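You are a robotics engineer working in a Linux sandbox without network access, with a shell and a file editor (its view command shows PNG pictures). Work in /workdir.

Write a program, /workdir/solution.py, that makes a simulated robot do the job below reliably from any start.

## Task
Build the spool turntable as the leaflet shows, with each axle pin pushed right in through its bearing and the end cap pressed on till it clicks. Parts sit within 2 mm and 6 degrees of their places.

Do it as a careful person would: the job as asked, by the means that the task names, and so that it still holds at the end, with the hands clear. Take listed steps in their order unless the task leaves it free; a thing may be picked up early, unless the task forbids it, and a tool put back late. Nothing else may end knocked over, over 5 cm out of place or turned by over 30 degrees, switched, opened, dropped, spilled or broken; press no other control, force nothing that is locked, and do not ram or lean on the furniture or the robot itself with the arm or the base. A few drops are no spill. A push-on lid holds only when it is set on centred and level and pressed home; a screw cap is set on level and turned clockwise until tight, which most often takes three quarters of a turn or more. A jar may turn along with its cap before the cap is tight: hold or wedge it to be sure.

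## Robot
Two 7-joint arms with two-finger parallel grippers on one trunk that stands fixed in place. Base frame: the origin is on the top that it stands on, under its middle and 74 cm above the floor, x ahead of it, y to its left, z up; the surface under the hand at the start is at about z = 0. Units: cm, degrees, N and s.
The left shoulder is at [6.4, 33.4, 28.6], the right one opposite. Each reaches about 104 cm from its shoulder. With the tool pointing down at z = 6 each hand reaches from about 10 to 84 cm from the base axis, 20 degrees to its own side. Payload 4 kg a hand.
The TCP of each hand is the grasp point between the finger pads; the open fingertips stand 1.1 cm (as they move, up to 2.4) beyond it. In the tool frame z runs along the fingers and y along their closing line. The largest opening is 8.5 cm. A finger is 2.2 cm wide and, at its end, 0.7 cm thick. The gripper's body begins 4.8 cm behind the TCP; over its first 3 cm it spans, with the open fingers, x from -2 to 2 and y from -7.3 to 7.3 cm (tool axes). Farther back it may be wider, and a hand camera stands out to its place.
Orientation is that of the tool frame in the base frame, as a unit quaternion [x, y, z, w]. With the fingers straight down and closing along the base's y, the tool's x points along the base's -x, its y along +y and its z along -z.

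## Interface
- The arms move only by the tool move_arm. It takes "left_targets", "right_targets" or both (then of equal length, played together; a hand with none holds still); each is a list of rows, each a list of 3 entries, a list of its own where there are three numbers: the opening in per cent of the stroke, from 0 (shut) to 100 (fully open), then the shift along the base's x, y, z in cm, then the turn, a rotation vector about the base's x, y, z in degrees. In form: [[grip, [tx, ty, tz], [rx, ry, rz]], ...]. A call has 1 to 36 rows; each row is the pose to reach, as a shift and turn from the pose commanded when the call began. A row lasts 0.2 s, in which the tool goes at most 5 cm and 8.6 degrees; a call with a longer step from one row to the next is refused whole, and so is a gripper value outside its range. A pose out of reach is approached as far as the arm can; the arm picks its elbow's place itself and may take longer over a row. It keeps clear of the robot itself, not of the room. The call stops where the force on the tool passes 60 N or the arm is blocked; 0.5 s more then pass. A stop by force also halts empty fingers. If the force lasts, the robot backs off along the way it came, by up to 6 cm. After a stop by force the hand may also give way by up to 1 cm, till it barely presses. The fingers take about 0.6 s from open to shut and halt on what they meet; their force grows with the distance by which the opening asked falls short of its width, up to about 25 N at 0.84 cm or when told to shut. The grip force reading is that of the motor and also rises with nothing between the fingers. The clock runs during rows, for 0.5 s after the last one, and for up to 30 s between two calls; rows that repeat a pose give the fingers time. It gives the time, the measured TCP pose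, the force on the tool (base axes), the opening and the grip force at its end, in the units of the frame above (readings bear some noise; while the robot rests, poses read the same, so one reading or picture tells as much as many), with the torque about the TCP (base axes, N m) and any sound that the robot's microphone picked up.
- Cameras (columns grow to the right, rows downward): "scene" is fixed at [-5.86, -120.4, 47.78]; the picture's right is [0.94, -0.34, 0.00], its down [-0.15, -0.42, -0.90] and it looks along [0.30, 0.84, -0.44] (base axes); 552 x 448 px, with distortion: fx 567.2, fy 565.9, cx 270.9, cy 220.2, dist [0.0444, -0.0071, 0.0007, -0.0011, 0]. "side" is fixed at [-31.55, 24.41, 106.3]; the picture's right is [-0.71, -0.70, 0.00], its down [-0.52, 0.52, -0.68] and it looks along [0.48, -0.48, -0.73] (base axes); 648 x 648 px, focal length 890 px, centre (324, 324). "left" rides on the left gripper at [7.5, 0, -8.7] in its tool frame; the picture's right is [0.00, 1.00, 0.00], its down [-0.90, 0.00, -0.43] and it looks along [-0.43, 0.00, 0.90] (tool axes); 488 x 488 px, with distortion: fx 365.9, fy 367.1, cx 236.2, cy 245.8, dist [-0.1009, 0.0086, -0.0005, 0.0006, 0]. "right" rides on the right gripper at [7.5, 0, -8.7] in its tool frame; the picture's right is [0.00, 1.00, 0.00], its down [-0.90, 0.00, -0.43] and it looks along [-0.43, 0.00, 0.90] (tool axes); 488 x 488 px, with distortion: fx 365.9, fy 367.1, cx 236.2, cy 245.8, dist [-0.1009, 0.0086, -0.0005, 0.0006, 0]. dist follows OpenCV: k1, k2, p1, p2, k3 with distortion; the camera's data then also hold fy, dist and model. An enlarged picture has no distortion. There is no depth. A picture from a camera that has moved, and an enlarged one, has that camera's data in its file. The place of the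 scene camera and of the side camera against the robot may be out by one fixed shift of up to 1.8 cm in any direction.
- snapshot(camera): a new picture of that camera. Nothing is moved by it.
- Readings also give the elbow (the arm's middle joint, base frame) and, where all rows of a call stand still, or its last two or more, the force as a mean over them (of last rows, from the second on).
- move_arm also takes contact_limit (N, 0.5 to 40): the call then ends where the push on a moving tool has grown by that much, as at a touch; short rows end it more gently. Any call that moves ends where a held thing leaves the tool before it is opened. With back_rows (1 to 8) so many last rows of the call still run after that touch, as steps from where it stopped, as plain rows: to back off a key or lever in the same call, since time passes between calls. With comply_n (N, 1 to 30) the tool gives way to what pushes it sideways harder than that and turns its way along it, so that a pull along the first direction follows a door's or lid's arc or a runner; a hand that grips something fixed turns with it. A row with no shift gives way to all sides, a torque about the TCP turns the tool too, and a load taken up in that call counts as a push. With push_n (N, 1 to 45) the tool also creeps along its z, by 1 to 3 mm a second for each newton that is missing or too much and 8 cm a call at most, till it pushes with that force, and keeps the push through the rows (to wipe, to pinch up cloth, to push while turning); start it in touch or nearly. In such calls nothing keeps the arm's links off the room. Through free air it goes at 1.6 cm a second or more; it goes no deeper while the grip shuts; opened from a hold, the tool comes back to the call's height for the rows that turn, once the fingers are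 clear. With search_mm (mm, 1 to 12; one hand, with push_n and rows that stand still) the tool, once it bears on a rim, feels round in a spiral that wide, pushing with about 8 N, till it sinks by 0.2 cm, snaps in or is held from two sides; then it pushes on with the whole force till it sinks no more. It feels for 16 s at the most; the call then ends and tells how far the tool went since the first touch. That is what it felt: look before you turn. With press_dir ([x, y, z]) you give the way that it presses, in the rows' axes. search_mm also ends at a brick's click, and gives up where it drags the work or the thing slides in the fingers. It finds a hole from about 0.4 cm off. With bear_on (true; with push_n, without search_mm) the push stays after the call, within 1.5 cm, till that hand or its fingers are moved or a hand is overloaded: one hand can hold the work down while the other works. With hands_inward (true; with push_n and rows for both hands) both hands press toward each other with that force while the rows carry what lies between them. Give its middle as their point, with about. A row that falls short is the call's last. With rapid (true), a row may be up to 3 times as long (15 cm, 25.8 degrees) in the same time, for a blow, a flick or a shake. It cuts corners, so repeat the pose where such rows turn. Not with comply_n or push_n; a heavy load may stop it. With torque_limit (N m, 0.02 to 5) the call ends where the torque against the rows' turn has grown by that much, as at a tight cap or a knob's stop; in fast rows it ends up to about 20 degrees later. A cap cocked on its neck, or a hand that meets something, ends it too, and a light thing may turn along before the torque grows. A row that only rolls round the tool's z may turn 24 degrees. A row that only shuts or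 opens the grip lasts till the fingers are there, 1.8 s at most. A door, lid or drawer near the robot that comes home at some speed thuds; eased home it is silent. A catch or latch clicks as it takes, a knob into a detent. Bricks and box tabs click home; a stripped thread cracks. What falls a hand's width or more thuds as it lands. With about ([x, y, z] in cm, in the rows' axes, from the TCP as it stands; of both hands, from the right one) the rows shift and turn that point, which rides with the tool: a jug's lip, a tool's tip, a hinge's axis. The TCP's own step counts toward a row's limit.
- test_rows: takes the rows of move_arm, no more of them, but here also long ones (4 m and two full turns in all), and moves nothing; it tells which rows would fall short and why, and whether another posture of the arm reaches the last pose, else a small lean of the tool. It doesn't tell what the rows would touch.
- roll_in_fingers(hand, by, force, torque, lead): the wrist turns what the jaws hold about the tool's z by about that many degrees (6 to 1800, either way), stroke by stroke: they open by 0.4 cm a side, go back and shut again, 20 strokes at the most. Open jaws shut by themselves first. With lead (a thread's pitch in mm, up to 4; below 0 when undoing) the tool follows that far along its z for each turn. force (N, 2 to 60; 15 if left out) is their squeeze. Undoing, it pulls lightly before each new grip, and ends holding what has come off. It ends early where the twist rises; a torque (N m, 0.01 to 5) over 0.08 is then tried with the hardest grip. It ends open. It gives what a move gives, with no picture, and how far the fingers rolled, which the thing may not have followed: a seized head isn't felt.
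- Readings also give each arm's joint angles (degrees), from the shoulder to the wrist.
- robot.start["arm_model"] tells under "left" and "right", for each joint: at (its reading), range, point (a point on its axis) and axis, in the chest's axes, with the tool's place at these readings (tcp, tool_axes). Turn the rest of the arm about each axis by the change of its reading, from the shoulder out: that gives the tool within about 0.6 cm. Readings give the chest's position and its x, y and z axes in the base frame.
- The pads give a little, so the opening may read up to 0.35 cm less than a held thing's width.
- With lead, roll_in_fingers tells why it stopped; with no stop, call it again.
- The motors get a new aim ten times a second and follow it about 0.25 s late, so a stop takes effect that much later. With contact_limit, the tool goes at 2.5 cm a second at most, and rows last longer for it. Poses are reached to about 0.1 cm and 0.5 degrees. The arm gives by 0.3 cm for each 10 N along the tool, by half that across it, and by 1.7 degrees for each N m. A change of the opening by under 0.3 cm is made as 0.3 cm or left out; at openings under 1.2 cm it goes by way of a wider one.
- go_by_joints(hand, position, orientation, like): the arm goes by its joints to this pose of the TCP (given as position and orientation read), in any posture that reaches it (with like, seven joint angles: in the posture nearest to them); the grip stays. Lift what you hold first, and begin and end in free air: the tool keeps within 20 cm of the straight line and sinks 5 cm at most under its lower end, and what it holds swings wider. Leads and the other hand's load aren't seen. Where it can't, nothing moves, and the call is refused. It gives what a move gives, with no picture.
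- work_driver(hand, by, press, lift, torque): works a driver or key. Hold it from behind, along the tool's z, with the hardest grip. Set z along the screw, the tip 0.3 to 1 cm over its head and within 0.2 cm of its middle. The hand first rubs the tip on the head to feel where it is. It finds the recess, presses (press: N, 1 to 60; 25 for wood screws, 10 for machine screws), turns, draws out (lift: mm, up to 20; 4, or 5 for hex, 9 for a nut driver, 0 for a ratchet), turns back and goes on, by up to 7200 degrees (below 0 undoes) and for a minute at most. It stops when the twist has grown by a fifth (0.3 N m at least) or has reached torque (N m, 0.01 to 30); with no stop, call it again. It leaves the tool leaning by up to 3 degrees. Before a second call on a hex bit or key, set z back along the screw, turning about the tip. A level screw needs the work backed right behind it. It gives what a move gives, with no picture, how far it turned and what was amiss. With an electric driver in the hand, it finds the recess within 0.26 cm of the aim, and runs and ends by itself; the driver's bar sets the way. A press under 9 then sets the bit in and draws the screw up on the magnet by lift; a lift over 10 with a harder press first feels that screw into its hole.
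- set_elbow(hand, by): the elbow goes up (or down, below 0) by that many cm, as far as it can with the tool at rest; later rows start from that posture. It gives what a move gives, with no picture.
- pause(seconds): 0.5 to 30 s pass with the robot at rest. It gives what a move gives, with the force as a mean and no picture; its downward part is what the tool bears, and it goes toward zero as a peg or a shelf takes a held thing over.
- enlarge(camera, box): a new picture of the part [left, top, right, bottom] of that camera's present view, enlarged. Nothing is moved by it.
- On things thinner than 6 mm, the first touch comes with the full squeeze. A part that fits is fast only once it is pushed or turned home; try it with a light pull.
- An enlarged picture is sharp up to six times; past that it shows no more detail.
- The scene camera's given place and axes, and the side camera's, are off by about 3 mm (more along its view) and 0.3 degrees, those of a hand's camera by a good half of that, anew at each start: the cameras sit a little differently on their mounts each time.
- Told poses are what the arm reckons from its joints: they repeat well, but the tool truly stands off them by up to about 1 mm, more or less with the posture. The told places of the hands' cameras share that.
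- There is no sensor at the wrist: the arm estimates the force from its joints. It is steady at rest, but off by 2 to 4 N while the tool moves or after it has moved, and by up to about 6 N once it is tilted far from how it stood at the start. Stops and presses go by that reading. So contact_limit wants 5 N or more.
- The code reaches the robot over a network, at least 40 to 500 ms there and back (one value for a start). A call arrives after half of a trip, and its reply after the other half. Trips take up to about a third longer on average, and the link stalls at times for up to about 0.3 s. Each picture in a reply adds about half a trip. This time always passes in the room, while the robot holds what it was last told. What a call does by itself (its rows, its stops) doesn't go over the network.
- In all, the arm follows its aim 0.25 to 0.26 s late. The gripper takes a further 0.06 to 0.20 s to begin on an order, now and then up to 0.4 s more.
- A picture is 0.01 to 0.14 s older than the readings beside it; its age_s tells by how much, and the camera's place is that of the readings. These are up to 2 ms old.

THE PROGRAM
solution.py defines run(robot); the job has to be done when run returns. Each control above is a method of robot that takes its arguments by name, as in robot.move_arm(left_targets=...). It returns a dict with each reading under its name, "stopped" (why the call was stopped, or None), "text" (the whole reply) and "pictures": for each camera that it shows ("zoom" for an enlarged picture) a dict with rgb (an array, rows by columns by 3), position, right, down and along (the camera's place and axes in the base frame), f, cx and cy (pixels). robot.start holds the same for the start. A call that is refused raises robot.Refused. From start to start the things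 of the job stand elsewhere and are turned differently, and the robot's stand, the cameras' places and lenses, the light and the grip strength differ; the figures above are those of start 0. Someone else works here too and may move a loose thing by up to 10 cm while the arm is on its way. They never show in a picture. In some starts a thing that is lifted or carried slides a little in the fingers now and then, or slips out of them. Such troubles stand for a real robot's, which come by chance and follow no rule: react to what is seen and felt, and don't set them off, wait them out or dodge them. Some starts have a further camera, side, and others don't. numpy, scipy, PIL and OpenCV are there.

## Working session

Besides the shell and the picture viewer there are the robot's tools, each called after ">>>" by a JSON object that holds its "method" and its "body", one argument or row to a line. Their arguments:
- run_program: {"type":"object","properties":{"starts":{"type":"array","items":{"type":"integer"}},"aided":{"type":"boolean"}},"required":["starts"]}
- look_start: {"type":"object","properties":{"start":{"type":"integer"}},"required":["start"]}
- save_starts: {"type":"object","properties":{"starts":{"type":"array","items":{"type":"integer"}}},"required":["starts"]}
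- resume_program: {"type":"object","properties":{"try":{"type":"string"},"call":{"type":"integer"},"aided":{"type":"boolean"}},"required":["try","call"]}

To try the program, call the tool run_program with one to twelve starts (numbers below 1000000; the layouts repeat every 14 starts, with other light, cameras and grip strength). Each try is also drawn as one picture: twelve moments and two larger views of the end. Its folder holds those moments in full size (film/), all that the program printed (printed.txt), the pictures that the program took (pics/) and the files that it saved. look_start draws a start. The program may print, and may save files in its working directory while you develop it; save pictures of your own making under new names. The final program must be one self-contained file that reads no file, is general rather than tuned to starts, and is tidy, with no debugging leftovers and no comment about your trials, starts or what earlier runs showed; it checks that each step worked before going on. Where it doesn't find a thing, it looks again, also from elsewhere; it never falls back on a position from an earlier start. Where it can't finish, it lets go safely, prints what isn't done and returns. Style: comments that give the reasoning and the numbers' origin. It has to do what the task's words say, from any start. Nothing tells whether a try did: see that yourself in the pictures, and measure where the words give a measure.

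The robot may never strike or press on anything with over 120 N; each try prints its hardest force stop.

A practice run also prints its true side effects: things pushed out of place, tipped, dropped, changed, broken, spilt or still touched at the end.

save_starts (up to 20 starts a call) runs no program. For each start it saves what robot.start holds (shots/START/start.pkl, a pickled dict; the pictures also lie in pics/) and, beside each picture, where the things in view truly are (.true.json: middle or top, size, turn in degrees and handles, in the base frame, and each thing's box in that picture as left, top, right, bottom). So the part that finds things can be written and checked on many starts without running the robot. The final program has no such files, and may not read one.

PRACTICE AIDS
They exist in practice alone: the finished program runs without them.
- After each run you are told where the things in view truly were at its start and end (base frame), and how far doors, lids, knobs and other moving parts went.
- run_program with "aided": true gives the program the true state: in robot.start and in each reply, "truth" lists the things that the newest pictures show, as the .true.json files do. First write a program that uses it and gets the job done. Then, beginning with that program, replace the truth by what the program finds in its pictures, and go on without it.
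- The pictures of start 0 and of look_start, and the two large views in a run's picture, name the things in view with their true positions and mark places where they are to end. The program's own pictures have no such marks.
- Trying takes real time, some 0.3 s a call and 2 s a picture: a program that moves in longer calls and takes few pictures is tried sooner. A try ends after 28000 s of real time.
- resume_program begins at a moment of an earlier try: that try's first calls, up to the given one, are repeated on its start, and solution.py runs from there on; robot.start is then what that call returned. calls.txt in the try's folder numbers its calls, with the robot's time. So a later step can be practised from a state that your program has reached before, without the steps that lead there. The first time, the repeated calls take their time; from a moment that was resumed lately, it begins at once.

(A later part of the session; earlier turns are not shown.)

```bash
cd /workdir; for s in 42 43 44 45 46 47 48 49 50 51 52 53; do echo "== $s"; grep -A12 "INSPECT platter" runs/033_start$s/log.txt | grep -E "see#|misfit" | head -3 | sed -E 's/^ *([0-9]+) +[0-9.]+ +/\1 /; s/  +/ /g; s/ [0-9.]+s$//' | cut -c1-150; done
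```

```text
== 42
485 see#126 locate r platter s=0.93 L=57 d=[-0.04 0.02 -0.03] a=0.3 z=2.76 err [-0.03 -0.03 0.06] T [24.0, -51.3, 3.8] y-154 t0
486 see#127 inspect r platter s=0.95 L=57 d=[-0.02 -0.03 0.02] a=0.3 z=2.76 err [-0.03 -0.02 0.06] T [24.0, -51.3, 3.8] y-154 t0
486 -> misfit the platter [0.02 0.03 0.18]
== 43
399 see#106 locate r platter s=0.93 L=57 d=[ 0.05 -0.04 0.01] a=0.2 z=2.71 err [0.09 0.07 0.01] T [27.9, -31.0, 3.8] y24 t0
400 see#107 inspect r platter s=0.97 L=57 d=[-0.01 -0.02 0.01] a=0.4 z=2.70 err [ 0.09 0.07 -0. ] T [27.9, -31.0, 3.8] y24 t0
400 -> misfit the platter [0.01 0.02 0.36]
== 44
382 see#102 locate r platter s=0.89 L=56 d=[ 0.01 -0.06 -0.05] a=0.4 z=2.70 err [ 0. -0.01 -0. ] T [25.8, -22.7, 3.8] y-147 t0
383 see#103 inspect r platter s=0.95 L=56 d=[ 0.01 0.06 -0.03] a=1.1 z=2.67 err [ 0.01 0.01 -0.04] T [25.8, -22.7, 3.8] y-147 t0
383 -> misfit the platter [-0.03 0.06 0.7 ]
== 45
488 see#133 locate r platter s=0.96 L=57 d=[-0. 0. -0.02] a=0.2 z=2.74 err [ 0.04 -0.06 0.04] T [30.1, -37.6, 3.8] y26 t0
489 see#134 inspect r platter s=0.98 L=57 d=[0. 0.01 0.01] a=0.6 z=2.72 err [ 0.04 -0.06 0.02] T [30.1, -37.6, 3.8] y26 t0
489 -> misfit the platter [0.01 0.01 0.34]
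== 46
409 see#115 locate r platter s=0.85 L=55 d=[0.02 0.03 0.02] a=0.1 z=2.75 err [ 0.01 -0.02 0.05] T [19.4, -27.3, 3.8] y8 t0
410 see#116 inspect r platter s=0.84 L=56 d=[-0.01 0.04 0.07] a=0.3 z=2.75 err [ 0.01 -0.02 0.05] T [19.4, -27.3, 3.8] y8 t0
410 -> misfit the platter [0.07 0.04 0.03]
== 47
495 see#133 locate r platter s=0.97 L=56 d=[-0.02 -0.03 -0.06] a=0.7 z=2.70 err [ 0.01 0.02 -0. ] T [11.4, -60.5, 3.8] y-178 t0
496 see#134 inspect r platter s=0.97 L=57 d=[-0.02 -0.01 0.01] a=0.5 z=2.70 err [ 0.01 0.02 -0. ] T [11.4, -60.5, 3.8] y-178 t0
496 -> misfit the platter [0.01 0.02 0.39]
== 48
426 see#116 locate r platter s=0.89 L=56 d=[0.01 0.04 0.01] a=0.7 z=2.72 err [-0.03 -0.03 0.02] T [22.8, -26.0, 3.8] y133 t0
427 see#117 inspect r platter s=0.95 L=56 d=[-0.02 0.03 0.01] a=0.6 z=2.70 err [-0.03 -0.02 -0. ] T [22.8, -26.0, 3.8] y133 t0
427 -> misfit the platter [0.01 0.04 0.37]
== 49
401 see#109 locate r platter s=0.93 L=56 d=[ 0.03 0.01 -0.03] a=0.4 z=2.70 err [0.03 0.06 0. ] T [27.7, -32.6, 3.8] y-117 t0
402 see#110 inspect r platter s=0.95 L=56 d=[-0.08 -0.02 0.01] a=0.3 z=2.70 err [ 0.03 0.06 -0. ] T [27.7, -32.6, 3.8] y-117 t0
402 -> misfit the platter [0.01 0.08 0.1 ]
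== 50
424 see#114 locate r platter s=0.92 L=57 d=[ 0.01 -0.03 -0. ] a=1.1 z=2.71 err [0.05 0.03 0.01] T [25.3, -21.3, 3.8] y-127 t0
425 see#115 inspect r platter s=0.96 L=57 d=[0. 0. 0.01] a=0.6 z=2.67 err [ 0.06 0.04 -0.03] T [25.3, -21.3, 3.8] y-127 t0
425 -> misfit the platter [0.01 0. 0.49]
== 51
448 see#120 locate r platter s=0.97 L=57 d=[ 0.03 -0.04 -0.03] a=1.1 z=2.71 err [ 0.06 -0.1 0.01] T [27.3, -40.8, 3.8] y88 t0
449 see#121 inspect r platter s=0.96 L=57 d=[-0.04 -0.06 -0. ] a=0.4 z=2.71 err [ 0.06 -0.09 0.01] T [27.3, -40.8, 3.8] y88 t0
449 -> misfit the platter [-0. 0.07 0.21]
== 52
469 see#127 locate r platter s=0.95 L=57 d=[ 0.01 0. -0.03] a=1.6 z=2.70 err [-0.06 0.03 -0. ] T [28.2, -38.5, 3.8] y64 t0
470 see#128 inspect r platter s=0.96 L=57 d=[ 0.02 0.02 -0. ] a=0.4 z=2.69 err [-0.06 0.03 -0.01] T [28.2, -38.5, 3.8] y64 t0
470 -> misfit the platter [-0. 0.03 0.27]
== 53
436 see#121 locate r platter s=0.86 L=56 d=[ 0.09 -0.01 -0.02] a=1.2 z=2.72 err [-0.05 0.02 0.02] T [21.6, -26.0, 3.8] y48 t0
437 see#122 inspect r platter s=0.95 L=56 d=[-0.06 0.05 -0.02] a=0.8 z=2.69 err [-0.05 0.04 -0.01] T [21.6, -26.0, 3.8] y48 t0
437 -> misfit the platter [-0.03 0.08 0.57]
```

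```bash
cd /workdir; cat src/6_plan.py | head -150; grep -n "class Part" -A60 src/4_map.py | head -100
```

```text
# ----------------------------------------------------------------------------------------------
# Planning: which hand takes a part how, and along which way it travels.
# ----------------------------------------------------------------------------------------------

class Part:
    """What is known about one part of the turntable."""

    def __init__(self, kind, frame=None):
        self.kind, self.seat, self.local = kind, None, frame
        self.found = frame is not None           # if not, the pose is where it was last seen
        self.checked = False                     # seen in its seat since it was last disturbed
        self.pressed = False                     # felt or heard to be home
        self.dislodged = 0                       # how often it was got out of an awkward spot

    @property
    def pose(self):
        """A part in a seat goes wherever the base goes."""
        return self.seat.origin @ self.local if self.seat else self.local

    @pose.setter
    def pose(self, frame):
        self.local = inverse(self.seat.origin) @ frame if self.seat else frame

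    def set_seat(self, seat):
        frame, self.seat = self.pose, seat
        self.pose, self.checked, self.pressed = frame, False, False

    def bodies(self):
        return [(solid, self.pose) for solid in SHAPES[self.kind] if solid.faces is not None and self.found]


class Seat:
    """Where a part belongs, and the `way_out` from there to where it is just free of its neighbours.
    Both are given in the frame of `holder`, the turntable base, or with none in the robot's frame."""

    def __init__(self, kind, name, frame, way_out, holder=None):
        self.kind, self.name, self.holder = kind, name, holder
        self.local, self.local_way_out = frame, np.array(way_out, float)

    @property
    def origin(self):
        return self.holder.pose if self.holder else pose()

    @property
    def pose(self):
        return self.origin @ self.local

    @property
    def way_out(self):
        return self.origin[:3, :3] @ self.local_way_out


def misfit(part, seat):
    """How far a part is from a seat: along its way out, across that (cm), and in angle."""
    offset, way = place_of(part.pose) - place_of(seat.pose), unit(seat.way_out)
    angle = angle_between(part.pose[:3, 2], seat.pose[:3, 2])
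    return offset @ way, norm(np.cross(offset, way)), min(angle, 180 - angle) if part.kind == 'bearing' else angle


def is_in(part, seat):
    """The task's 2 mm and 6 degrees, plus the error of measuring. A pin holds once its tip is in the bearing."""
    along, across, angle = misfit(part, seat)
    return -0.4 < along < (1.2 if part.kind == 'pin' else 0.3) and across < 0.3 and angle < 10


def leaflet_steps(base):
    """The leaflet's steps 2 to 6, each a list of seats. Each way out ends 4 mm clear."""
    def at_fork(fork, radius):
        # z points to the post, and a flat of the pin's hexagon head lies on top, as the leaflet draws it.
        return pose(rotation=turn(Z, 120 * fork)) @ pose([radius, 0, AXLE_HEIGHT], np.array([Y, -Z, -X]).T)

    def on_post(kind, name, height, underside):
        return [Seat(kind, name, pose(height * Z), (POST_TOP + 0.4 + underside - height) * Z, base)]

    # A bearing (radius 1.1, 0.7 thick) lies on the post's shoulder, and the platter on the three in the forks.
    return [[Seat('bearing', f'bearing {k + 1} in its fork', at_fork(k, FORK_RADIUS), 2.3 * Z, base)
             for k in range(3)],
            [Seat('pin', f'axle pin {k + 1}', at_fork(k, FORK_OUTSIDE), (PIN_SHANK + 0.4) * heading(120 * k), base)
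             for k in range(3)],
            on_post('bearing', 'the bearing on the post', SHOULDER_TOP + 0.35, 0.35),
            on_post('platter', 'the platter', AXLE_HEIGHT + 1.1, 0.0),
            on_post('cap', 'the end cap', POST_TOP - 0.1, CAP_HEIGHT / 2)]


class Room:
    """All that a hand has to keep clear of."""

    def __init__(self, arms):
        feet = [pose(arm.shoulder * [1, 1, 0]) for arm in arms]
        self.robot = [(solid, pose()) for solid in TRUNK] + [(COLUMN, foot) for foot in feet]
        self.guards = [(COLUMN_GUARD, foot) for foot in feet]
        self.rack, self.parts = [], []
        self.heights = np.full(GRID.shape[:2], 28.0)       # until the table has been seen
        self.table = np.zeros(GRID.shape[:2], bool)

    def bodies(self, without=()):
        return self.rack + [body for part in self.parts if part not in without for body in part.bodies()]

    def clearance(self, without=()):
        """For each cell of the table, the distance to the nearest thing."""
        standing = [self.robot[0], *self.robot[len(TRUNK):], *self.bodies(without)]
        return ndimage.distance_transform_edt(self.table & (self.heights == 0) & ~footprints(standing)) * CELL

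    def is_clear(self, tools, width, margin, without=(), load=None):
        """Whether a hand at these poses keeps that margin. It grows behind the fingertips, where an
        error of angle counts for more. `load` gives the points of a held part in the tool frame."""
        def sweeps_free(local, guards):
            points = (local @ tools[:, :3, :3].transpose(0, 2, 1) + tools[:, None, :3, 3]).reshape(-1, 3)
            margins = (margin + np.zeros(len(tools)))[:, None] + 0.05 * np.clip(-local[:, 2], 0, 14)
            return self.is_free(points, margins.ravel(), without, guards)

        tools = np.asarray(tools)
        hand = hand_points(round(min(width, OPEN), 1))
        return sweeps_free(hand, self.guards) and (load is None or sweeps_free(load, ()))

    def is_free(self, points, margins, without=(), guards=()):
        """Whether each point keeps its margin from the charted obstacles and from all known bodies."""
        if (points[:, 2] - margins < self.heights[cell_of(points)]).any() or (points[:, 0] + margins > WALL).any():
            return False
        low, high = points.min(0) - margins.max(), points.max(0) + margins.max()
        for solid, frame in chain(guards, self.robot, self.bodies(without)):
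            corners = apply(frame, solid.corners)
            if (corners.max(0) > low).all() and (corners.min(0) < high).all():
                near = np.maximum(corners.min(0) - points, points - corners.max(0)).max(1) < margins
                if (solid.distance(apply(inverse(frame), points[near])) < margins[near]).any():
                    return False
        return True


# For each kind: the width in the fingers, where along its axis it is held, and how far below that
# point the pads may reach, best first (what is there above rack, disc or table, less about 1.5 mm).
GRIPS = {'bearing': (2.2, 0.0, (0.9, 0.55, 0.24, 0.12)),
         'pin': (1.6, 0.0, (0.55, 0.45)),
         'cap': (2.2, 0.0, (0.55, 0.9)),
         'platter': (5.2, 1.3, (0.7,)),          # by its hub
         'base': (0.8, 5.0, (1.1,))}             # by its post
LENGTHS = {'pin': PIN_HEAD + PIN_SHANK, 'bearing': 0.7, 'cap': CAP_HEIGHT}
SPARE = 1.2          # how much wider than the part the fingers open
LET_GO = 0.6         # the same on letting go, where there is less room
BACK_OFF = 5.0       # from this far behind a grasp the part is in view past the fingertips
MOST_LEAN = 57.0     # a hand that leans more comes too near the table with its wrist
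TRAVEL_HEIGHT = 10.0          # the fingers then pass over the post, wherever someone has put the base
BASE_LIFT = 0.7               # the base is carried just over the rack's plate
PARK_DISTANCE, PARK_HEIGHT = 39.0, 33.0          # clear of the leaflets, with the arm at ease
SPINS = np.array([pose(rotation=turn(Z, angle)) for angle in np.arange(0, 360, 7.5)])
TILTS = np.array([pose(rotation=turn(Y, angle)) for angle in np.arange(0, 360, 7.5)])
FLIP = pose(rotation=turn(X, 180))
```

```bash
cd /workdir; cat rv.py; ./py rv.py "033_start53:128,129,107,108 033_start44:110,111 033_start50:120,121" 4 380 2>&1 | tail -3; grep -E "see#" runs/033_start44/log.txt | grep -E "cap|platter" | sed -E 's/^ *([0-9]+) +[0-9.]+ +/\1 /; s/  +/ /g; s/ [0-9.]+s$//' | cut -c1-150 | sed -n 8,30p
```

```text
# dev: view recorded pictures: rv.py RUN "[ids]" cols size   or   rv.py "RUN:ids RUN:ids" cols size
import sys
from vt import *
def loadrec(run):
    d=pickle.load(open(glob.glob(f'runs/{run}*')[0]+'/rec.pkl','rb')); return d
def P_of(r):
    d=dict(r['data']); d['rgb']=cv2.imdecode(d['rgb'],1); return Picture(d,r['tool'],r['width'],r['mount'])
def others_of(r):
    o=[(s,f) for k,f in r.get('parts',[]) for s in SHAPES[k] if s.faces is not None]
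    return o+([(s,r['rack']) for s in RACK] if r.get('rack') is not None else [])
def show(r,shape,fr,text):
    P=P_of(r); im=(255*(P.rgb/255)**0.75)[:,:,::-1].astype('u1').copy()
    if shape:
        for solid,pts,n in visible_outlines(P,shape,fr,P.hand+others_of(r)):
            c=P.colour(solid.colour) if solid.colour else None; px=P.project(pts)
            m,cl=nearest_edges(P,px,n,4,solid,c); ok=(abs(m)<max(1.5,.025*P.scale(place_of(fr))))&(cl>.25)
            for (u,v),g in zip(px,ok): cv2.circle(im,(int(round(u)),int(round(v))),1,(255,255,0) if g else (255,0,255),-1)
    im=im[::-1,::-1].copy(); cv2.putText(im,text,(4,16),0,.5,(0,255,255),1); return im
if __name__=='__main__':
    a=sys.argv[1:]; ims=[]
    jobs=[(x.split(':')[0],eval('['+x.split(':')[1]+']')) for x in a.pop(0).split()] if ':' in a[0] else [(a.pop(0),eval(a.pop(0)))]
    for run,ids in jobs:
        R=loadrec(run)['rec']
        for i in ids:
            r=R[i]; ims.append(show(r,SHAPES[r['kind']] if r['kind'] and len(a)<3 else None,r.get('result'),f"{run[-3:]} {i} {r['who']} {r.get('support',0):.2f}"))
    sheet(ims,int(a[0]),int(a[1]))
382 see#102 locate r platter s=0.89 L=56 d=[ 0.01 -0.06 -0.05] a=0.4 z=2.70 err [ 0. -0.01 -0. ] T [25.8, -22.7, 3.8] y-147 t0
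383 see#103 inspect r platter s=0.95 L=56 d=[ 0.01 0.06 -0.03] a=1.1 z=2.67 err [ 0.01 0.01 -0.04] T [25.8, -22.7, 3.8] y-147 t0
391 see#104 locate l cap s=0.99 L=8 d=[-0.06 0.02 -0.01] a=0.1 z=0.71 err [-0.01 0.01 -0.09] T [12.8, -26.8, 0.8] y-71 t0
395 see#105 locate l cap s=0.98 L=8 d=[-0. -0.01 0.03] a=0.4 z=0.74 err [-0.01 -0.01 -0.06] T [12.8, -26.8, 0.8] y-71 t0
399 see#106 measure_load l cap s=0.97 L=6 d=[-0.03 -0.05 -0.05] a=2.3 z=2.68 err [-0.03 -0.01 -0.02] T [12.8, -26.8, 2.7] y-71 t0
403 see#107 locate l platter s=0.98 L=49 d=[0.02 0.02 0.01] a=0.4 z=2.67 err [ 0.03 0.02 -0.03] T [25.8, -22.7, 3.8] y-147 t0
404 see#108 measure_load l cap s=0.99 L=6 d=[0.03 0.04 0. ] a=0.1 z=8.30 err [-0.08 -0. -0.1 ] T [25.9, -22.7, 8.4] y-139 t2
408 see#109 measure_load l cap s=0.99 L=6 d=[ 0.03 -0.01 0.02] a=0.0 z=7.13 err [-0.01 0.02 -0.07] T [25.8, -22.8, 7.2] y-140 t3
409 see#110 locate l platter s=0.93 L=50 d=[-0.01 -0.03 -0.01] a=0.3 z=2.66 err [ 0.01 -0. -0.04] T [25.8, -22.7, 3.8] y-147 t0
417 see#111 locate l platter s=0.98 L=49 d=[ 0.02 -0.01 0.02] a=0.8 z=2.68 err [ 0.03 -0.01 -0.02] T [25.8, -22.7, 3.8] y-147 t0
418 see#112 measure_load l cap s=0.99 L=6 d=[-0.01 -0. 0.03] a=3.3 z=8.39 err [-0. 0.01 -0.01] T [25.8, -22.8, 8.4] y-139 t3
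422 see#113 measure_load l cap s=0.98 L=6 d=[-0.03 -0. 0. ] a=0.4 z=7.12 err [-0.06 -0.02 -0.08] T [25.8, -22.7, 7.2] y-140 t2
423 see#114 locate l platter s=0.96 L=49 d=[-0.04 0.01 0. ] a=0.3 z=2.67 err [-0.01 0. -0.03] T [25.8, -22.7, 3.8] y-147 t0
431 see#115 locate l platter s=0.97 L=49 d=[ 0.03 -0.01 0.01] a=0.5 z=2.67 err [ 0.02 -0. -0.03] T [25.8, -22.7, 3.8] y-147 t0
432 see#116 measure_load l cap s=0.99 L=6 d=[0. 0.02 0.02] a=2.0 z=8.30 err [-0.07 0.04 -0.1 ] T [25.9, -22.8, 8.4] y-139 t2
436 see#117 measure_load l cap s=0.97 L=6 d=[0.02 0.03 0.02] a=0.5 z=7.10 err [-0.01 -0.04 -0.1 ] T [25.8, -22.7, 7.2] y-140 t1
437 see#118 locate l platter s=0.96 L=48 d=[ 0.02 0.01 -0. ] a=0.3 z=2.66 err [ 0.04 0. -0.04] T [25.8, -22.7, 3.8] y-147 t0
447 see#119 measure_load l cap s=0.96 L=6 d=[-0.02 -0.05 0.06] a=1.8 z=7.95 err [-0.02 -0.06 -0.05] T [36.0, 2.0, 8.0] y-71 t10
451 see#120 measure_load l cap s=0.95 L=6 d=[ 0.04 -0.02 0.01] a=0.4 z=1.81 err [ 0.04 -0.1 0.01] T [36.0, 2.1, 1.8] y-71 t0
462 see#122 triangulate l cap s=1.00 L=8 d=[ 0.05 -0.03 -0.01] a=1.6 z=0.74 err [ 0.09 -0.07 -0.06] T [36.0, 2.1, 0.8] y-71 t0
463 see#123 triangulate l cap s=1.00 L=8 d=[ 0.09 0.03 -0. ] a=1.6 z=0.75 err [ 0.09 -0.07 -0.05] T [36.0, 2.1, 0.8] y-71 t0
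464 see#124 triangulate l cap s=1.00 L=8 d=[ 0.02 -0.01 0. ] a=1.5 z=0.75 err [ 0.09 -0.06 -0.05] T [36.0, 2.1, 0.8] y-71 t0
468 see#125 triangulate l cap s=1.00 L=8 d=[ 0.01 -0.01 -0.01] a=1.3 z=0.73 err [ 0.09 -0.08 -0.07] T [36.0, 2.1, 0.8] y-71 t0
```

```bash
cd /workdir; cat src/3_vision.py
```

```text
# ----------------------------------------------------------------------------------------------
# Pictures, and poses found by laying a shape's outlines onto the edges in a picture.
# ----------------------------------------------------------------------------------------------

class Picture:
    """An enlarged (so distortion-free) picture of a hand camera, with the pose and opening of the hand."""

    def __init__(self, data, tool, width, mount):
        self.rgb = cv2.GaussianBlur(data['rgb'].astype(np.float32), (0, 0), 0.8)
        self.axes = np.array([data['right'], data['down'], data['along']], float)
        self.eye = apply(tool, mount)
        self.focal, self.centre = data['f'], np.array([data['cx'], data['cy']])
        self.tool, self.width = tool, width
        self.hand = [(solid, tool) for solid in hand_solids(width, 0.06)]

    def project(self, points):
        local = (points - self.eye) @ self.axes.T
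        return self.centre + self.focal * local[..., :2] / np.maximum(local[..., 2:], 0.5)

    def on_level(self, pixels, height):
        """Where the lines of sight through these pixels meet a level plane."""
        rays = ((pixels - self.centre) / self.focal) @ self.axes[:2] + self.axes[2]
        return self.eye + rays * ((height - self.eye[2]) / np.minimum(rays[..., 2:], -0.05))

    def scale(self, point):
        """Pixels for each cm at that point."""
        return self.focal / max((point - self.eye) @ self.axes[2], 1.0)

    def shows(self, pixels, border=3):
        return ((pixels > border) & (pixels < np.array(self.rgb.shape[1::-1]) - 1 - border)).all(-1)

    def colour(self, name):
        """0 to 1 for each pixel. Channel differences are taken against the brightness, so that they
        hold in shade and under a colour cast; each ramp lies midway between the part and its rivals."""
        if name == 'lighter':
            return 2 * np.log(self.rgb.mean(2) + 5)
        red, green, blue = self.rgb.transpose(2, 0, 1) / (self.rgb.max(2) + 10)
        score = {'green': green - np.maximum(red, blue) - 0.12,
                 'red': red - green - 1.5 * np.maximum(green - blue, 0) - 0.15,
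                 'orange': np.minimum(red - blue - 0.3, 2 * (green - blue) - 0.15)}[name]
        return np.clip(score / 0.2, 0, 1)

    def blueness(self):
        smooth = cv2.GaussianBlur(self.rgb, (0, 0), 1.0) + 8
        return np.log(smooth[..., 2] / smooth[..., 0])

    def glints(self):
        """Spots a fifth lighter than the 3 cm around them, in any channel: that is how bare steel shows."""
        size = 2 * int(1.6 * self.focal / self.eye[2]) + 1
        around = cv2.medianBlur(np.clip(self.rgb, 0, 255).astype(np.uint8), size)
        lighter = ((self.rgb + 10) / (around + 10.0)).max(2) > 1.2
        spots = lighter & (self.colour('orange') < 0.5) & (self.colour('green') < 0.5)
        return cv2.morphologyEx(spots.astype(np.uint8), cv2.MORPH_CLOSE, np.ones((7, 7), np.uint8))

    def covered_by(self, bodies):
        """The pixels that these (solid, pose) pairs fill, with a border of a few pixels."""
        mask = np.zeros(self.rgb.shape[:2], np.uint8)
        for solid, frame in bodies:
            corners = apply(frame, solid.corners)
            if ((corners - self.eye) @ self.axes[2]).max() > 1:
                cv2.fillConvexPoly(mask, cv2.convexHull(self.project(corners).astype(np.int32)), 1)
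        return cv2.dilate(mask, np.ones((11, 11), np.uint8)) > 0


def sample(image, pixels):
    pixels = pixels.astype(np.float32)
    return cv2.remap(image, pixels[..., 0], pixels[..., 1], cv2.INTER_LINEAR, borderMode=cv2.BORDER_REPLICATE)


SPACING = 5.0        # pixels from one point of an outline to the next


def outline(picture, solid, frame):
    """Points along the solid's outline as the camera sees it, and their outward normals in the picture."""
    corners = apply(frame, solid.corners)
    pixels = picture.project(corners)
    order = cv2.convexHull(pixels.astype(np.float32), returnPoints=False)[:, 0]
    following = np.roll(order, -1)
    sides = pixels[following] - pixels[order]
    lengths = np.maximum(norm(sides, axis=1), 1e-6)
    ends = np.cumsum(lengths)
    along = np.arange(SPACING / 2, ends[-1], max(SPACING, ends[-1] / 400))
    side = np.searchsorted(ends, along)
    share = 1 - (ends[side] - along) / lengths[side]
    points = corners[order[side]] + share[:, None] * (corners[following[side]] - corners[order[side]])
    return points, sides[side][:, ::-1] * [1, -1] / lengths[side, None]


def visible_outlines(picture, shape, frame, others):
    """(solid, points, normals) for what can be seen of the shape. `others` are (solid, pose) in the way."""
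    # Seen within 15 degrees of edge on, a plain hole in an end face is a mere line, which any glare would match.
    edge_on = abs(frame[:3, 2] @ unit(place_of(frame) - picture.eye)) < 0.25
    for solid in shape:
        if solid.traced and not (edge_on and solid.hole and not solid.colour):
            points, normals = outline(picture, solid, frame)
            seen = picture.shows(picture.project(points), 6)
            # A coloured body has no outline against the rest of the same part either, so look on behind it.
            ends = 2 * points - picture.eye if solid.colour and solid.faces is not None else points
            screens = [(other, frame, ends) for other in shape if other is not solid]
            for other, where, till in screens + [(*body, points) for body in others]:
                back = inverse(where)
                seen[seen] = ~other.hides(apply(back, till[seen]), apply(back, picture.eye))
            if seen.any():
                yield solid, points[seen], normals[seen]


def nearest_edges(picture, pixels, normals, reach, solid, colour):
    """Along each normal, how many pixels away the likeliest edge lies, and how clear it is (0 to 1)."""
    steps = np.arange(-reach - 4, reach + 5)
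    lines = pixels[:, None] + steps[:, None] * normals[:, None]
    profile = sample(picture.rgb, lines)
    contrast = norm(profile[:, 2:] - profile[:, :-2], axis=2)[:, 2:-2]
    before, here, after = contrast[:, :-2], contrast[:, 1:-1], contrast[:, 2:]
    # A step of 8 grey levels is about the grain of the camera, and counts half.
    clear = np.where((here >= before) & (here > after), here ** 2 / (here ** 2 + 8.0 ** 2), 0)
    if solid.colour:
        inside = sample(1 - colour if solid.hole else colour, lines)
        # Glare can bleach the top of a body, so there a strong edge counts a little even without the colour.
        clear = clear * np.clip(1.5 * (inside[:, :-8] - inside[:, 8:]), 0 if solid.faces is None else 0.33, 1)
    steps = steps[4:-4]
    best = (np.arange(len(pixels)), (clear * np.exp(-(steps / reach) ** 2)).argmax(1))
    # A parabola through the three contrasts places the edge between pixels.
    fraction = 0.5 * (after - before)[best] / np.maximum((2 * here - before - after)[best], 1e-6)
    return steps[best[1]] + np.clip(fraction, -0.5, 0.5), clear[best]


class Fit:
    """A pose, the share of the visible outline that lies on edges, and that outline's length in cm."""

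    def __init__(self, frame, support=0.0, length=0.0):
        self.pose, self.support, self.length = frame, support, length
        self.score = (support - 0.4) * length if length else -np.inf       # up to 0.4 can match by chance


def fit(picture, shape, guess, spread, reach, others=(), axes=np.eye(3)):
    """Refine a pose. `spread` is how far the guess may be off: along the three `axes` in cm, then
    about them in degrees. Edges are sought up to `reach` cm from the outline, then ever nearer."""
    trust = np.array(spread, float) ** -2
    scale = picture.scale(place_of(guess))
    colours = {solid.colour: picture.colour(solid.colour) for solid in shape if solid.colour}
    size = max(norm(solid.middle) + solid.radius for solid in shape) + reach
    sight = unit(place_of(guess) - picture.eye)
    others = [(solid, where) for solid, where in picture.hand + list(others)
              if norm(np.cross(apply(where, solid.middle) - picture.eye, sight)) < solid.radius + size]
    change, frame, result = np.zeros(6), guess, Fit(guess)
    for share in (1, 1, 0.6, 0.35, 0.2, 0.1, 0):
        search = int(max(4, reach * scale * share))
        rows, misses, clarity = [], [], []
        for solid, points, normals in visible_outlines(picture, shape, frame, others):
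            pixels = picture.project(points)
            miss, clear = nearest_edges(picture, pixels, normals, search, solid, colours.get(solid.colour))
            # How each point moves along its normal for a shift and a turn of the body.
            gradient = np.array([((picture.project(points + 0.01 * axis) - pixels) * normals).sum(1) / 0.01
                                 for axis in np.eye(3)]).T
            rows.append(np.c_[gradient @ axes, np.radians(np.cross(points - place_of(frame), gradient)) @ axes])
            misses.append(miss)
            clarity.append(clear)
        if not rows:
            return Fit(guess)
        rows, misses, clarity = np.vstack(rows), np.concatenate(misses), np.concatenate(clarity)
        step = np.zeros(6)
        for tolerance in np.geomspace(search, max(search / 5, 0.8), 5):
            weights = clarity / (1 + ((misses - rows @ step) / tolerance) ** 2) ** 2
            # Neighbouring points share their errors, so each counts as if it were good to 2 px.
            weighted = rows.T * weights / 2.0 ** 2
            step = np.linalg.solve(weighted @ rows + np.diag(trust), weighted @ misses - trust * change)
        change = change + step
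        vector = axes @ change[3:]
        frame = pose(place_of(guess) + axes @ change[:3], turn(unit(vector), norm(vector)) @ guess[:3, :3])
        # The shapes are good to about 0.25 mm.
        matched = (abs(misses - rows @ step) < max(1.5, 0.025 * scale)) & (clarity > 0.25)
        result = Fit(frame, matched.mean(), len(rows) * SPACING / scale)
    return result


# The light grey side faces of the fully open fingers, in the tool frame.
FINGER_FACES = [Solid(box([1.04], [side * 4.45, side * 4.965], [-2.61, 0.87]), 'lighter') for side in (-1, 1)]


def measure_mount(picture):
    """Where the camera sits on the hand, from where it sees the open fingers; None if they are unclear.
    Its told place may be 2 mm off, which is more than a pin has room for in its hole."""
    bare = copy.copy(picture)
    bare.hand = []
    found = fit(bare, FINGER_FACES, picture.tool, [0.4] * 3 + [0.15] * 3, 0.6, (), picture.tool[:3, :3])
    error = place_of(found.pose) - place_of(picture.tool)
    return apply(inverse(picture.tool), picture.eye - error) if found.support > 0.7 else None
```

```bash
cd /workdir; ./py rv.py "033_start53:128,129,107,108 033_start44:109,110 033_start50:120,121" 4 380 raw 2>&1 | tail -3
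```

```text
(no output)
```

View /workdir/pics/m.png

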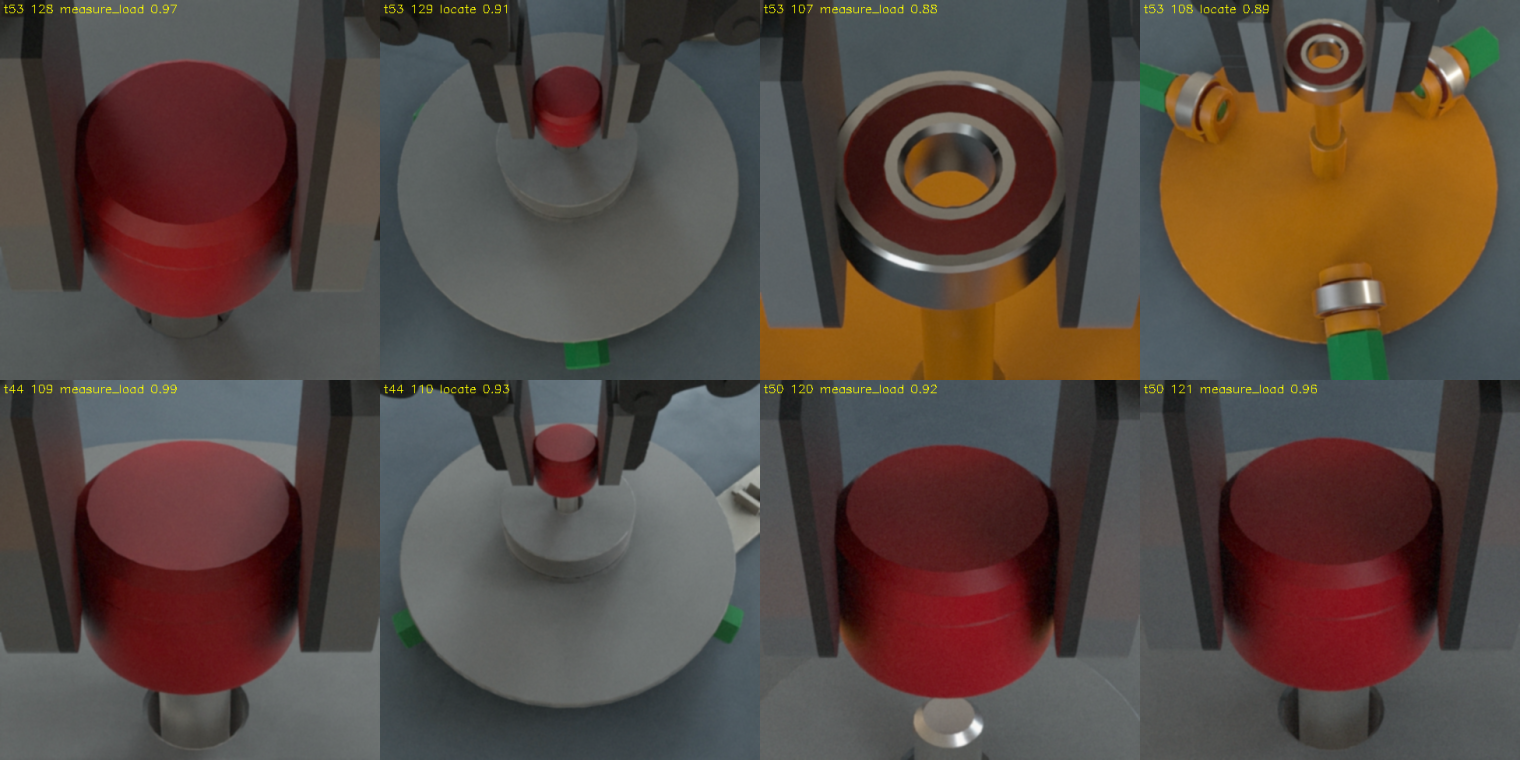

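```bash
cd /workdir; cat exp/e15.py; cat dev.sh; sed -n 150,400p src/6_plan.py
```

```text
_work = Job.work
def work(job):
    global grasps
    job.survey()
    all_grasps = grasps
    def by_ends(part): return (g for g in all_grasps(part) if g[0][0] >= len(TILTS))
    side = np.array([Y, Z, X]).T
    by = place_of(job.base.pose)[1]
    for part, y in ((job.bearings[0], by + 12), (job.cap, by + 6)):
        try:
            plans = [p for place in islice(spare_places(job.room, job.arms, part, place_of(job.base.pose)), 3)
                     for a in (90, 0, 45) for p in [plan_transfer(job.room, job.arms, part, Seat(part.kind, 'side', pose([*place, 1.1], turn(Z, a) @ side), Z))] if p]
            job.transfer(cheapest(plans))
            job.cramped = True; job.chart([])
            xs = np.arange(30, 50, .05); edge = xs[np.argmax(job.room.heights[cell_of(np.c_[xs, 0 * xs + y])] > 0)]
            grasps = by_ends
            for gap in (1.0, 1.2, 1.5, 2, 3, 4):
                plan = cheapest(plan_transfer(job.room, job.arms, part, Seat(part.kind, 'foot', pose([edge - gap, y, 1.1], turn(Z, a) @ side), Z)) for a in (90, -90))
                if plan: break
            grasps = all_grasps
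            print(part.kind, 'to', edge, gap, y, bool(plan))
            if plan: job.transfer(plan)
            part.found = False
            job.search(part, [])
        except Setback as e:
            grasps = all_grasps; print('setup', e); job.recover()
            for arm in job.arms:
                with suppress(Setback):
                    if arm.load: job.put_down(arm)
        job.cramped = False; job.chart([])
    global easiest
    plain = easiest
    easiest = lambda room, arms, tools, *a: plain(room, arms, [t for t in tools if abs(t[2, 1]) > .5], *a)
    pin = max(job.pins, key=lambda p: p.pose[1, 3] + p.pose[0, 3]); log('SHOVE', place_of(pin.pose))
    try: print('shove', place_of(pin.pose), job.shove(pin))
    except Setback as e: print('shove', e); job.recover()
    easiest = plain
    _work(job)
Job.work = work
#!/bin/bash
# dev build: library + logging hooks
cd /workdir; ./build.sh; cat lib.py src/hooks.py > solution.py; python3 -m py_compile solution.py


def lean_of(tools):
    return np.degrees(np.arccos(np.clip(-tools[..., 2, 2], -1, 1)))


def backed_off(tools, distance=BACK_OFF):
    return tools @ pose(-distance * Z)


def retreat(tool):
    return [tool, backed_off(tool, 2), backed_off(tool)]


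def raised(tools, shift):
    return pose(shift) @ tools


def awkwardness(arm, tools, *passing):
    """The cost of working at these poses, which is infinite if they or those passed on the way are out
    of reach. A lean of 30 degrees is the unit of cost. Poses near one that has failed cost more."""
    lean = lean_of(tools)
    cost = np.where(lean < MOST_LEAN, (lean / 30) ** 2, np.inf) + arm.strain(tools)
    for failed in arm.shunned:
        alike = (tools[..., :3, :3] * failed[:3, :3]).sum((-2, -1)) > 1 + 2 * np.cos(np.radians(20))
        cost += 1.5 * (alike & (norm(tools[..., :3, 3] - place_of(failed), axis=-1) < 2.5))
    return cost + sum(np.where(np.isfinite(arm.strain(other)), 0, np.inf) for other in passing)


def is_lengthwise(grasp):
    """Whether the jaws close along the part's axis."""
    return abs(grasp[1, 2]) > 0.7


def held_width(kind, grasp):
    return LENGTHS[kind] if is_lengthwise(grasp) else GRIPS[kind][0]


def grasps(part):
    """Ways to take a part, as (family, cost, tool pose). Those of a family differ by a spin about the
    part's axis. The jaws close across that axis, but a small part in a tight spot can be taken by its ends."""
    _, along, rooms = GRIPS[part.kind]
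    axis = part.pose[:3, 2]
    across = unit(np.cross(Z, axis)) if abs(axis[2]) < 0.999 else unit(np.cross(axis, X))
    down = -np.sign(axis[2]) * axis if abs(axis[2]) > 0.7 else -Z
    upright = pose(apply(part.pose, along * Z), np.array([np.cross(across, axis), across, axis]).T)
    families = [upright @ SPINS[::2 if abs(axis[2]) > 0.9 else 1] @ tilted for tilted in TILTS]
    if part.kind in LENGTHS:
        middle = (PIN_SHANK - PIN_HEAD) / 2 * Z if part.kind == 'pin' else 0 * Z
        families += [upright @ pose(middle, turn(X, side)) @ tilted[None] for side in (-90, 90) for tilted in TILTS]
    for family, tools in enumerate(families):
        # A sideways lean brings one finger low, which only the bearing's height leaves room for.
        level = abs(tools[:, 2, 1]) < (0.4 if part.kind == 'bearing' else 0.1)
        tools = tools[level & (lean_of(tools) < MOST_LEAN)]
        for tool, (rank, room), centred in product(tools, enumerate(rooms), (False, True)):
            by_ends = family >= len(TILTS)
            facing = min(abs(axis @ tool[:3, :3] @ unit(depth * Z - CAMERA_PLACE)) for depth in (1.5, 1.5 + BACK_OFF))
            if part.kind == 'bearing' and facing < 0.25 and not by_ends:
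                continue                  # the camera would see the seal edge on
            # The part lies as far as it can from the pad's lower side edge and from its tip. One that is
            # to be tipped over may have to be centred, as the other side edge will then be the lower.
            down_x, down_z = unit((down @ tool[:3, :3])[[0, 2]])
            inset = 1.1 if centred else min(1.1, room / max(2 * abs(down_x), 1e-6))
            depth = (room - inset * abs(down_x)) / max(down_z, 1e-6)
            # A flat face holds even if the pads stop 5 mm short of its middle.
            least = -0.55 if by_ends and part.kind != 'pin' else 0.1
            if down_z < 0.5 or centred and (abs(down_x) < 0.5 or depth < least):
                continue
            tip = fingertip(held_width(part.kind, inverse(tool) @ part.pose))
            grasp = tool @ pose([-np.sign(down_x) * (1.1 - inset), 0, depth - tip])
            cost = 0.5 * (rank + centred)
            if by_ends:
                cost += 0.5 if part.kind == 'pin' else 1.5
            elif part.kind == 'pin' and abs(tool[:3, 2] @ axis) > 0.4:
                grasp, cost = shifted(grasp, -axis * PIN_HEAD / 2), cost + 3
            elif part.kind == 'pin':
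                # The pads stay 2.5 mm behind the head's face, so that the head reaches the fork first.
                pad = apply(grasp, box((-1.1, 1.1), [0], (tip, tip - 1.7)))
                grasp = shifted(grasp, -axis * (0.25 + ((pad - place_of(part.pose)) @ axis).max()))
                # Leaning toward the tip lifts the pads' edge off the head.
                cost += (down_x / (0.12 if tool[:3, 2] @ axis > 0 else 0.25)) ** 2
                # With the camera on the tip's side it also sees the base.
                cost += 0.3 if tool[:3, 0] @ axis < 0 else 0
            yield (family, rank, centred), cost, grasp


def placings(arm, seat, grasp):
    """The part's poses that suit a seat (it may spin about its axis), the tool poses, and their cost."""
    frames = seat.pose @ SPINS
    extra = np.zeros(len(SPINS))
    if seat.kind == 'bearing':
        # Either face may lead. In a fork it may also be let go 3.5 mm early, where the pads need that.
        frames, extra = np.vstack([frames, seat.pose @ FLIP @ SPINS]), np.tile(extra, 2)
        if abs(seat.pose[2, 2]) < 0.5:
            frames, extra = np.vstack([frames, raised(frames, 0.35 * Z)]), np.r_[extra, extra + 1.0]
    elif seat.kind == 'pin':
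        extra[np.arange(len(SPINS)) % 8 != 0] = 3.5 if seat.holder else 1.0        # no flat on top
    if not seat.holder and seat.kind in ('pin', 'cap'):
        # Tipping a part over on the table takes a little fall, or the pads would touch first.
        frames, extra = np.vstack([frames, raised(frames, 0.9 * Z)]), np.r_[extra, extra + 3.0]
    tools = frames @ inverse(grasp)
    cost = extra + awkwardness(arm, tools, raised(tools, seat.way_out), raised(tools, seat.way_out + 4 * Z),
                               backed_off(tools))
    return frames, tools, cost


def clear_placings(room, arm, part, seat, grasp):
    """(cost, the part's pose) for the placings at which the hand touches nothing, the best first."""
    frames, tools, cost = placings(arm, seat, grasp)
    width = held_width(part.kind, grasp)
    if seat.holder and is_lengthwise(grasp):
        return
    for index in np.argsort(cost)[:min(20, np.isfinite(cost).sum())]:
        tool = tools[index]
        entry = shifted(tool, seat.way_out)
        way_in = [shifted(entry, 4 * Z), entry, shifted(tool, seat.way_out / 2)]
        if room.is_clear(retreat(tool), width + LET_GO, 0.08, [part]) and room.is_clear(way_in, width, 0.08, [part]):
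            yield cost[index], frames[index]


def placing_cost(room, arm, part, seat, grasp):
    return next(clear_placings(room, arm, part, seat, grasp), [np.inf])[0]


class Plan:
    """A hand takes a part with that grasp and brings it to a seat."""

    def __init__(self, cost, arm, part, seat, grasp):
        self.cost, self.arm, self.part, self.seat = cost, arm, part, seat
        self.grasp = grasp           # the part's pose in the tool frame


def cheapest(plans):
    return min(filter(None, plans), key=lambda plan: plan.cost, default=None)


def plan_transfer(room, arms, part, seat):
    """The best way for one hand to bring a part to a seat, or None."""
    def in_hand(tool):
        return inverse(tool) @ part.pose

    ways = list(grasps(part))
    if not ways:
        return None
    tools = np.array([tool for _, _, tool in ways])
    options = []
    for arm in arms:
        at_seat = {}
        at_parts = awkwardness(arm, tools, backed_off(tools), raised(tools, 7 * Z))
        for (family, cost, tool), at_part in zip(ways, at_parts):
            if np.isfinite(at_part):
                if family not in at_seat:
                    at_seat[family] = placings(arm, seat, in_hand(tool))[2].min()
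                options.append((cost + at_part + at_seat[family], cost + at_part, arm, family, tool))
    options = sorted((option for option in options if np.isfinite(option[0])), key=lambda option: option[0])
    # These costs ignore obstacles, which are slow to test; so test the best options only.
    best, placed = None, {}
    for least, cost, arm, family, tool in options[:500]:
        if best and least > best.cost - 0.05:
            break
        grasp = in_hand(tool)
        passed, width = retreat(tool) + [shifted(tool, 3 * Z)], held_width(part.kind, grasp) + SPARE
        if placed.get((arm, family), True) and room.is_clear(passed, width, 0.06, [part]):
            if (arm, family) not in placed:
                placed[arm, family] = next(clear_placings(room, arm, part, seat, grasp), None)
            if placed[arm, family] and (not best or cost + placed[arm, family][0] < best.cost):
                best = Plan(cost + placed[arm, family][0], arm, part, seat, grasp)
    return best


def carrying(start, end, step=2.0, turn_step=15.0):
    """The base's poses on its way from one place on the table to another."""
    start, end = shifted(start, BASE_LIFT * Z), shifted(end, BASE_LIFT * Z)
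    return np.array([start] + straight(start, end, step, turn_step))


def plan_base_move(room, arms, base, frame):
    """The best way to take the base by its post, with all that is on it, to that pose; or None."""
    carried = [base] + [part for part in room.parts if part.seat]
    frames = carrying(base.pose, frame)
    load = np.vstack([apply(inverse(base.pose) @ part.pose, PART_POINTS[part.kind]) for part in carried])
    points = np.vstack([apply(passed, load) for passed in frames])
    if not room.is_free(points, np.full(len(points), 0.3), carried):
        return None
    holds = np.array([inverse(base.pose) @ tool for _, _, tool in grasps(base)])
    tools = frames @ holds[:, None]
    options = [(cost, arm, path) for arm in arms
               for cost, path in zip(awkwardness(arm, tools, backed_off(tools)).max(1), tools) if np.isfinite(cost)]
    for cost, arm, path in sorted(options, key=lambda option: option[0])[:40]:
        if room.is_clear([*path, *backed_off(path[[0, -1]])], GRIPS['base'][0] + SPARE, 0.3, carried):
            return Plan(cost, arm, base, Seat('base', 'a handier place', frame, BASE_LIFT * Z),
                        inverse(path[0]) @ frames[0])
    return None


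def travel_height(arm):
    """The TCP's height at which the load passes a cm over the post. A bearing that slips out can bounce
    off the base and roll off the table, so it goes round the post, a cm over the other bearings."""
    if not arm.load:
        return TRAVEL_HEIGHT
    hang = arm.tool[2, 3] - apply(arm.load.pose, PART_POINTS[arm.load.kind])[:, 2].min()
    return hang + 3.7 if arm.load.kind == 'bearing' else max(hang + POST_TOP + 1, TRAVEL_HEIGHT)


def routes(room, arm, goal, width):
    """Paths to a pose that keep clear of everything, the shortest first. They go up, across and down,
    and if need be by way of stops at which the hand hangs straight down and has room to spin."""
    without, load, low = [], None, travel_height(arm)
    if arm.load:
        without, load = [arm.load], apply(arm.grasp, PART_POINTS[arm.load.kind])

    def passable(path, margin, load):
        # An arm that starts past a limit has to be let out of it.
        in_reach = np.isfinite(arm.strain(np.array(path)))[0 if np.isfinite(arm.strain(arm.tool)) else 3:].all()
        return in_reach and room.is_clear(path, width, margin, without, load)

    def climb(tool):
        """Straight up, or back along the fingers where something is overhead."""
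        for direction in (Z, tool[:3, 2] / tool[2, 2]):
            path = straight(tool, shifted(tool, direction * max(low - tool[2, 3], 0)), 2.5)
            if passable(path, 0.05, None):
                return path
        return [tool]

    @lru_cache(maxsize=None)
    def leg(a, b):
        path = arm.swing(stops[a], stops[b])
        # The ends may lie close to something; the margin for the arm's lag grows away from them.
        count = np.arange(len(path))
        from_ends = np.minimum(count + 1 if a == 0 else 3, count[::-1] if b == 1 else 3)
        return path if passable(path, np.minimum(0.06 + 0.28 * from_ends, 0.9), load) else None

    up, down = climb(arm.tool), climb(goal)
    ends = np.array([arm.coordinates(up[-1]), arm.coordinates(down[-1])])
    stops = [*ends] + [end + [0, 0, rise, 0, 0, 0] for end in ends for rise in (4, 12)]
    stops += [np.array([distance, bearing + aside, height, 0, 0, spin])
              for distance in (30, PARK_DISTANCE, 50, 60) for bearing in ends[:, 1] for aside in (-25, -10, 0, 10, 25)
              for height in {low, TRAVEL_HEIGHT, 20, PARK_HEIGHT} for spin in ends[:, 5]]
    # 20 degrees of spin count as a cm of way.
    places = np.array([[*place_of(arm.tool_at(stop)), stop[5] / 20] for stop in stops])
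    # Each stop counts as 8 cm of way. A load is kept low, so that it falls only a little if it slips out.
    lengths = norm(places[:, None] - places, axis=2) + 8 + (places[:, 2] if arm.load else 0)
    # Test only the legs of the shortest way, and strike out those that are blocked.
    for _ in range(600):
        before = dijkstra(lengths, indices=0, return_predecessors=True)[1]
        order = [1]
        while order[0] > 0:
            order.insert(0, before[order[0]])
        if order[0] < 0:
            return
        blocked = [stop for stop in order[1:-1] if not leg(stop, stop)]
```

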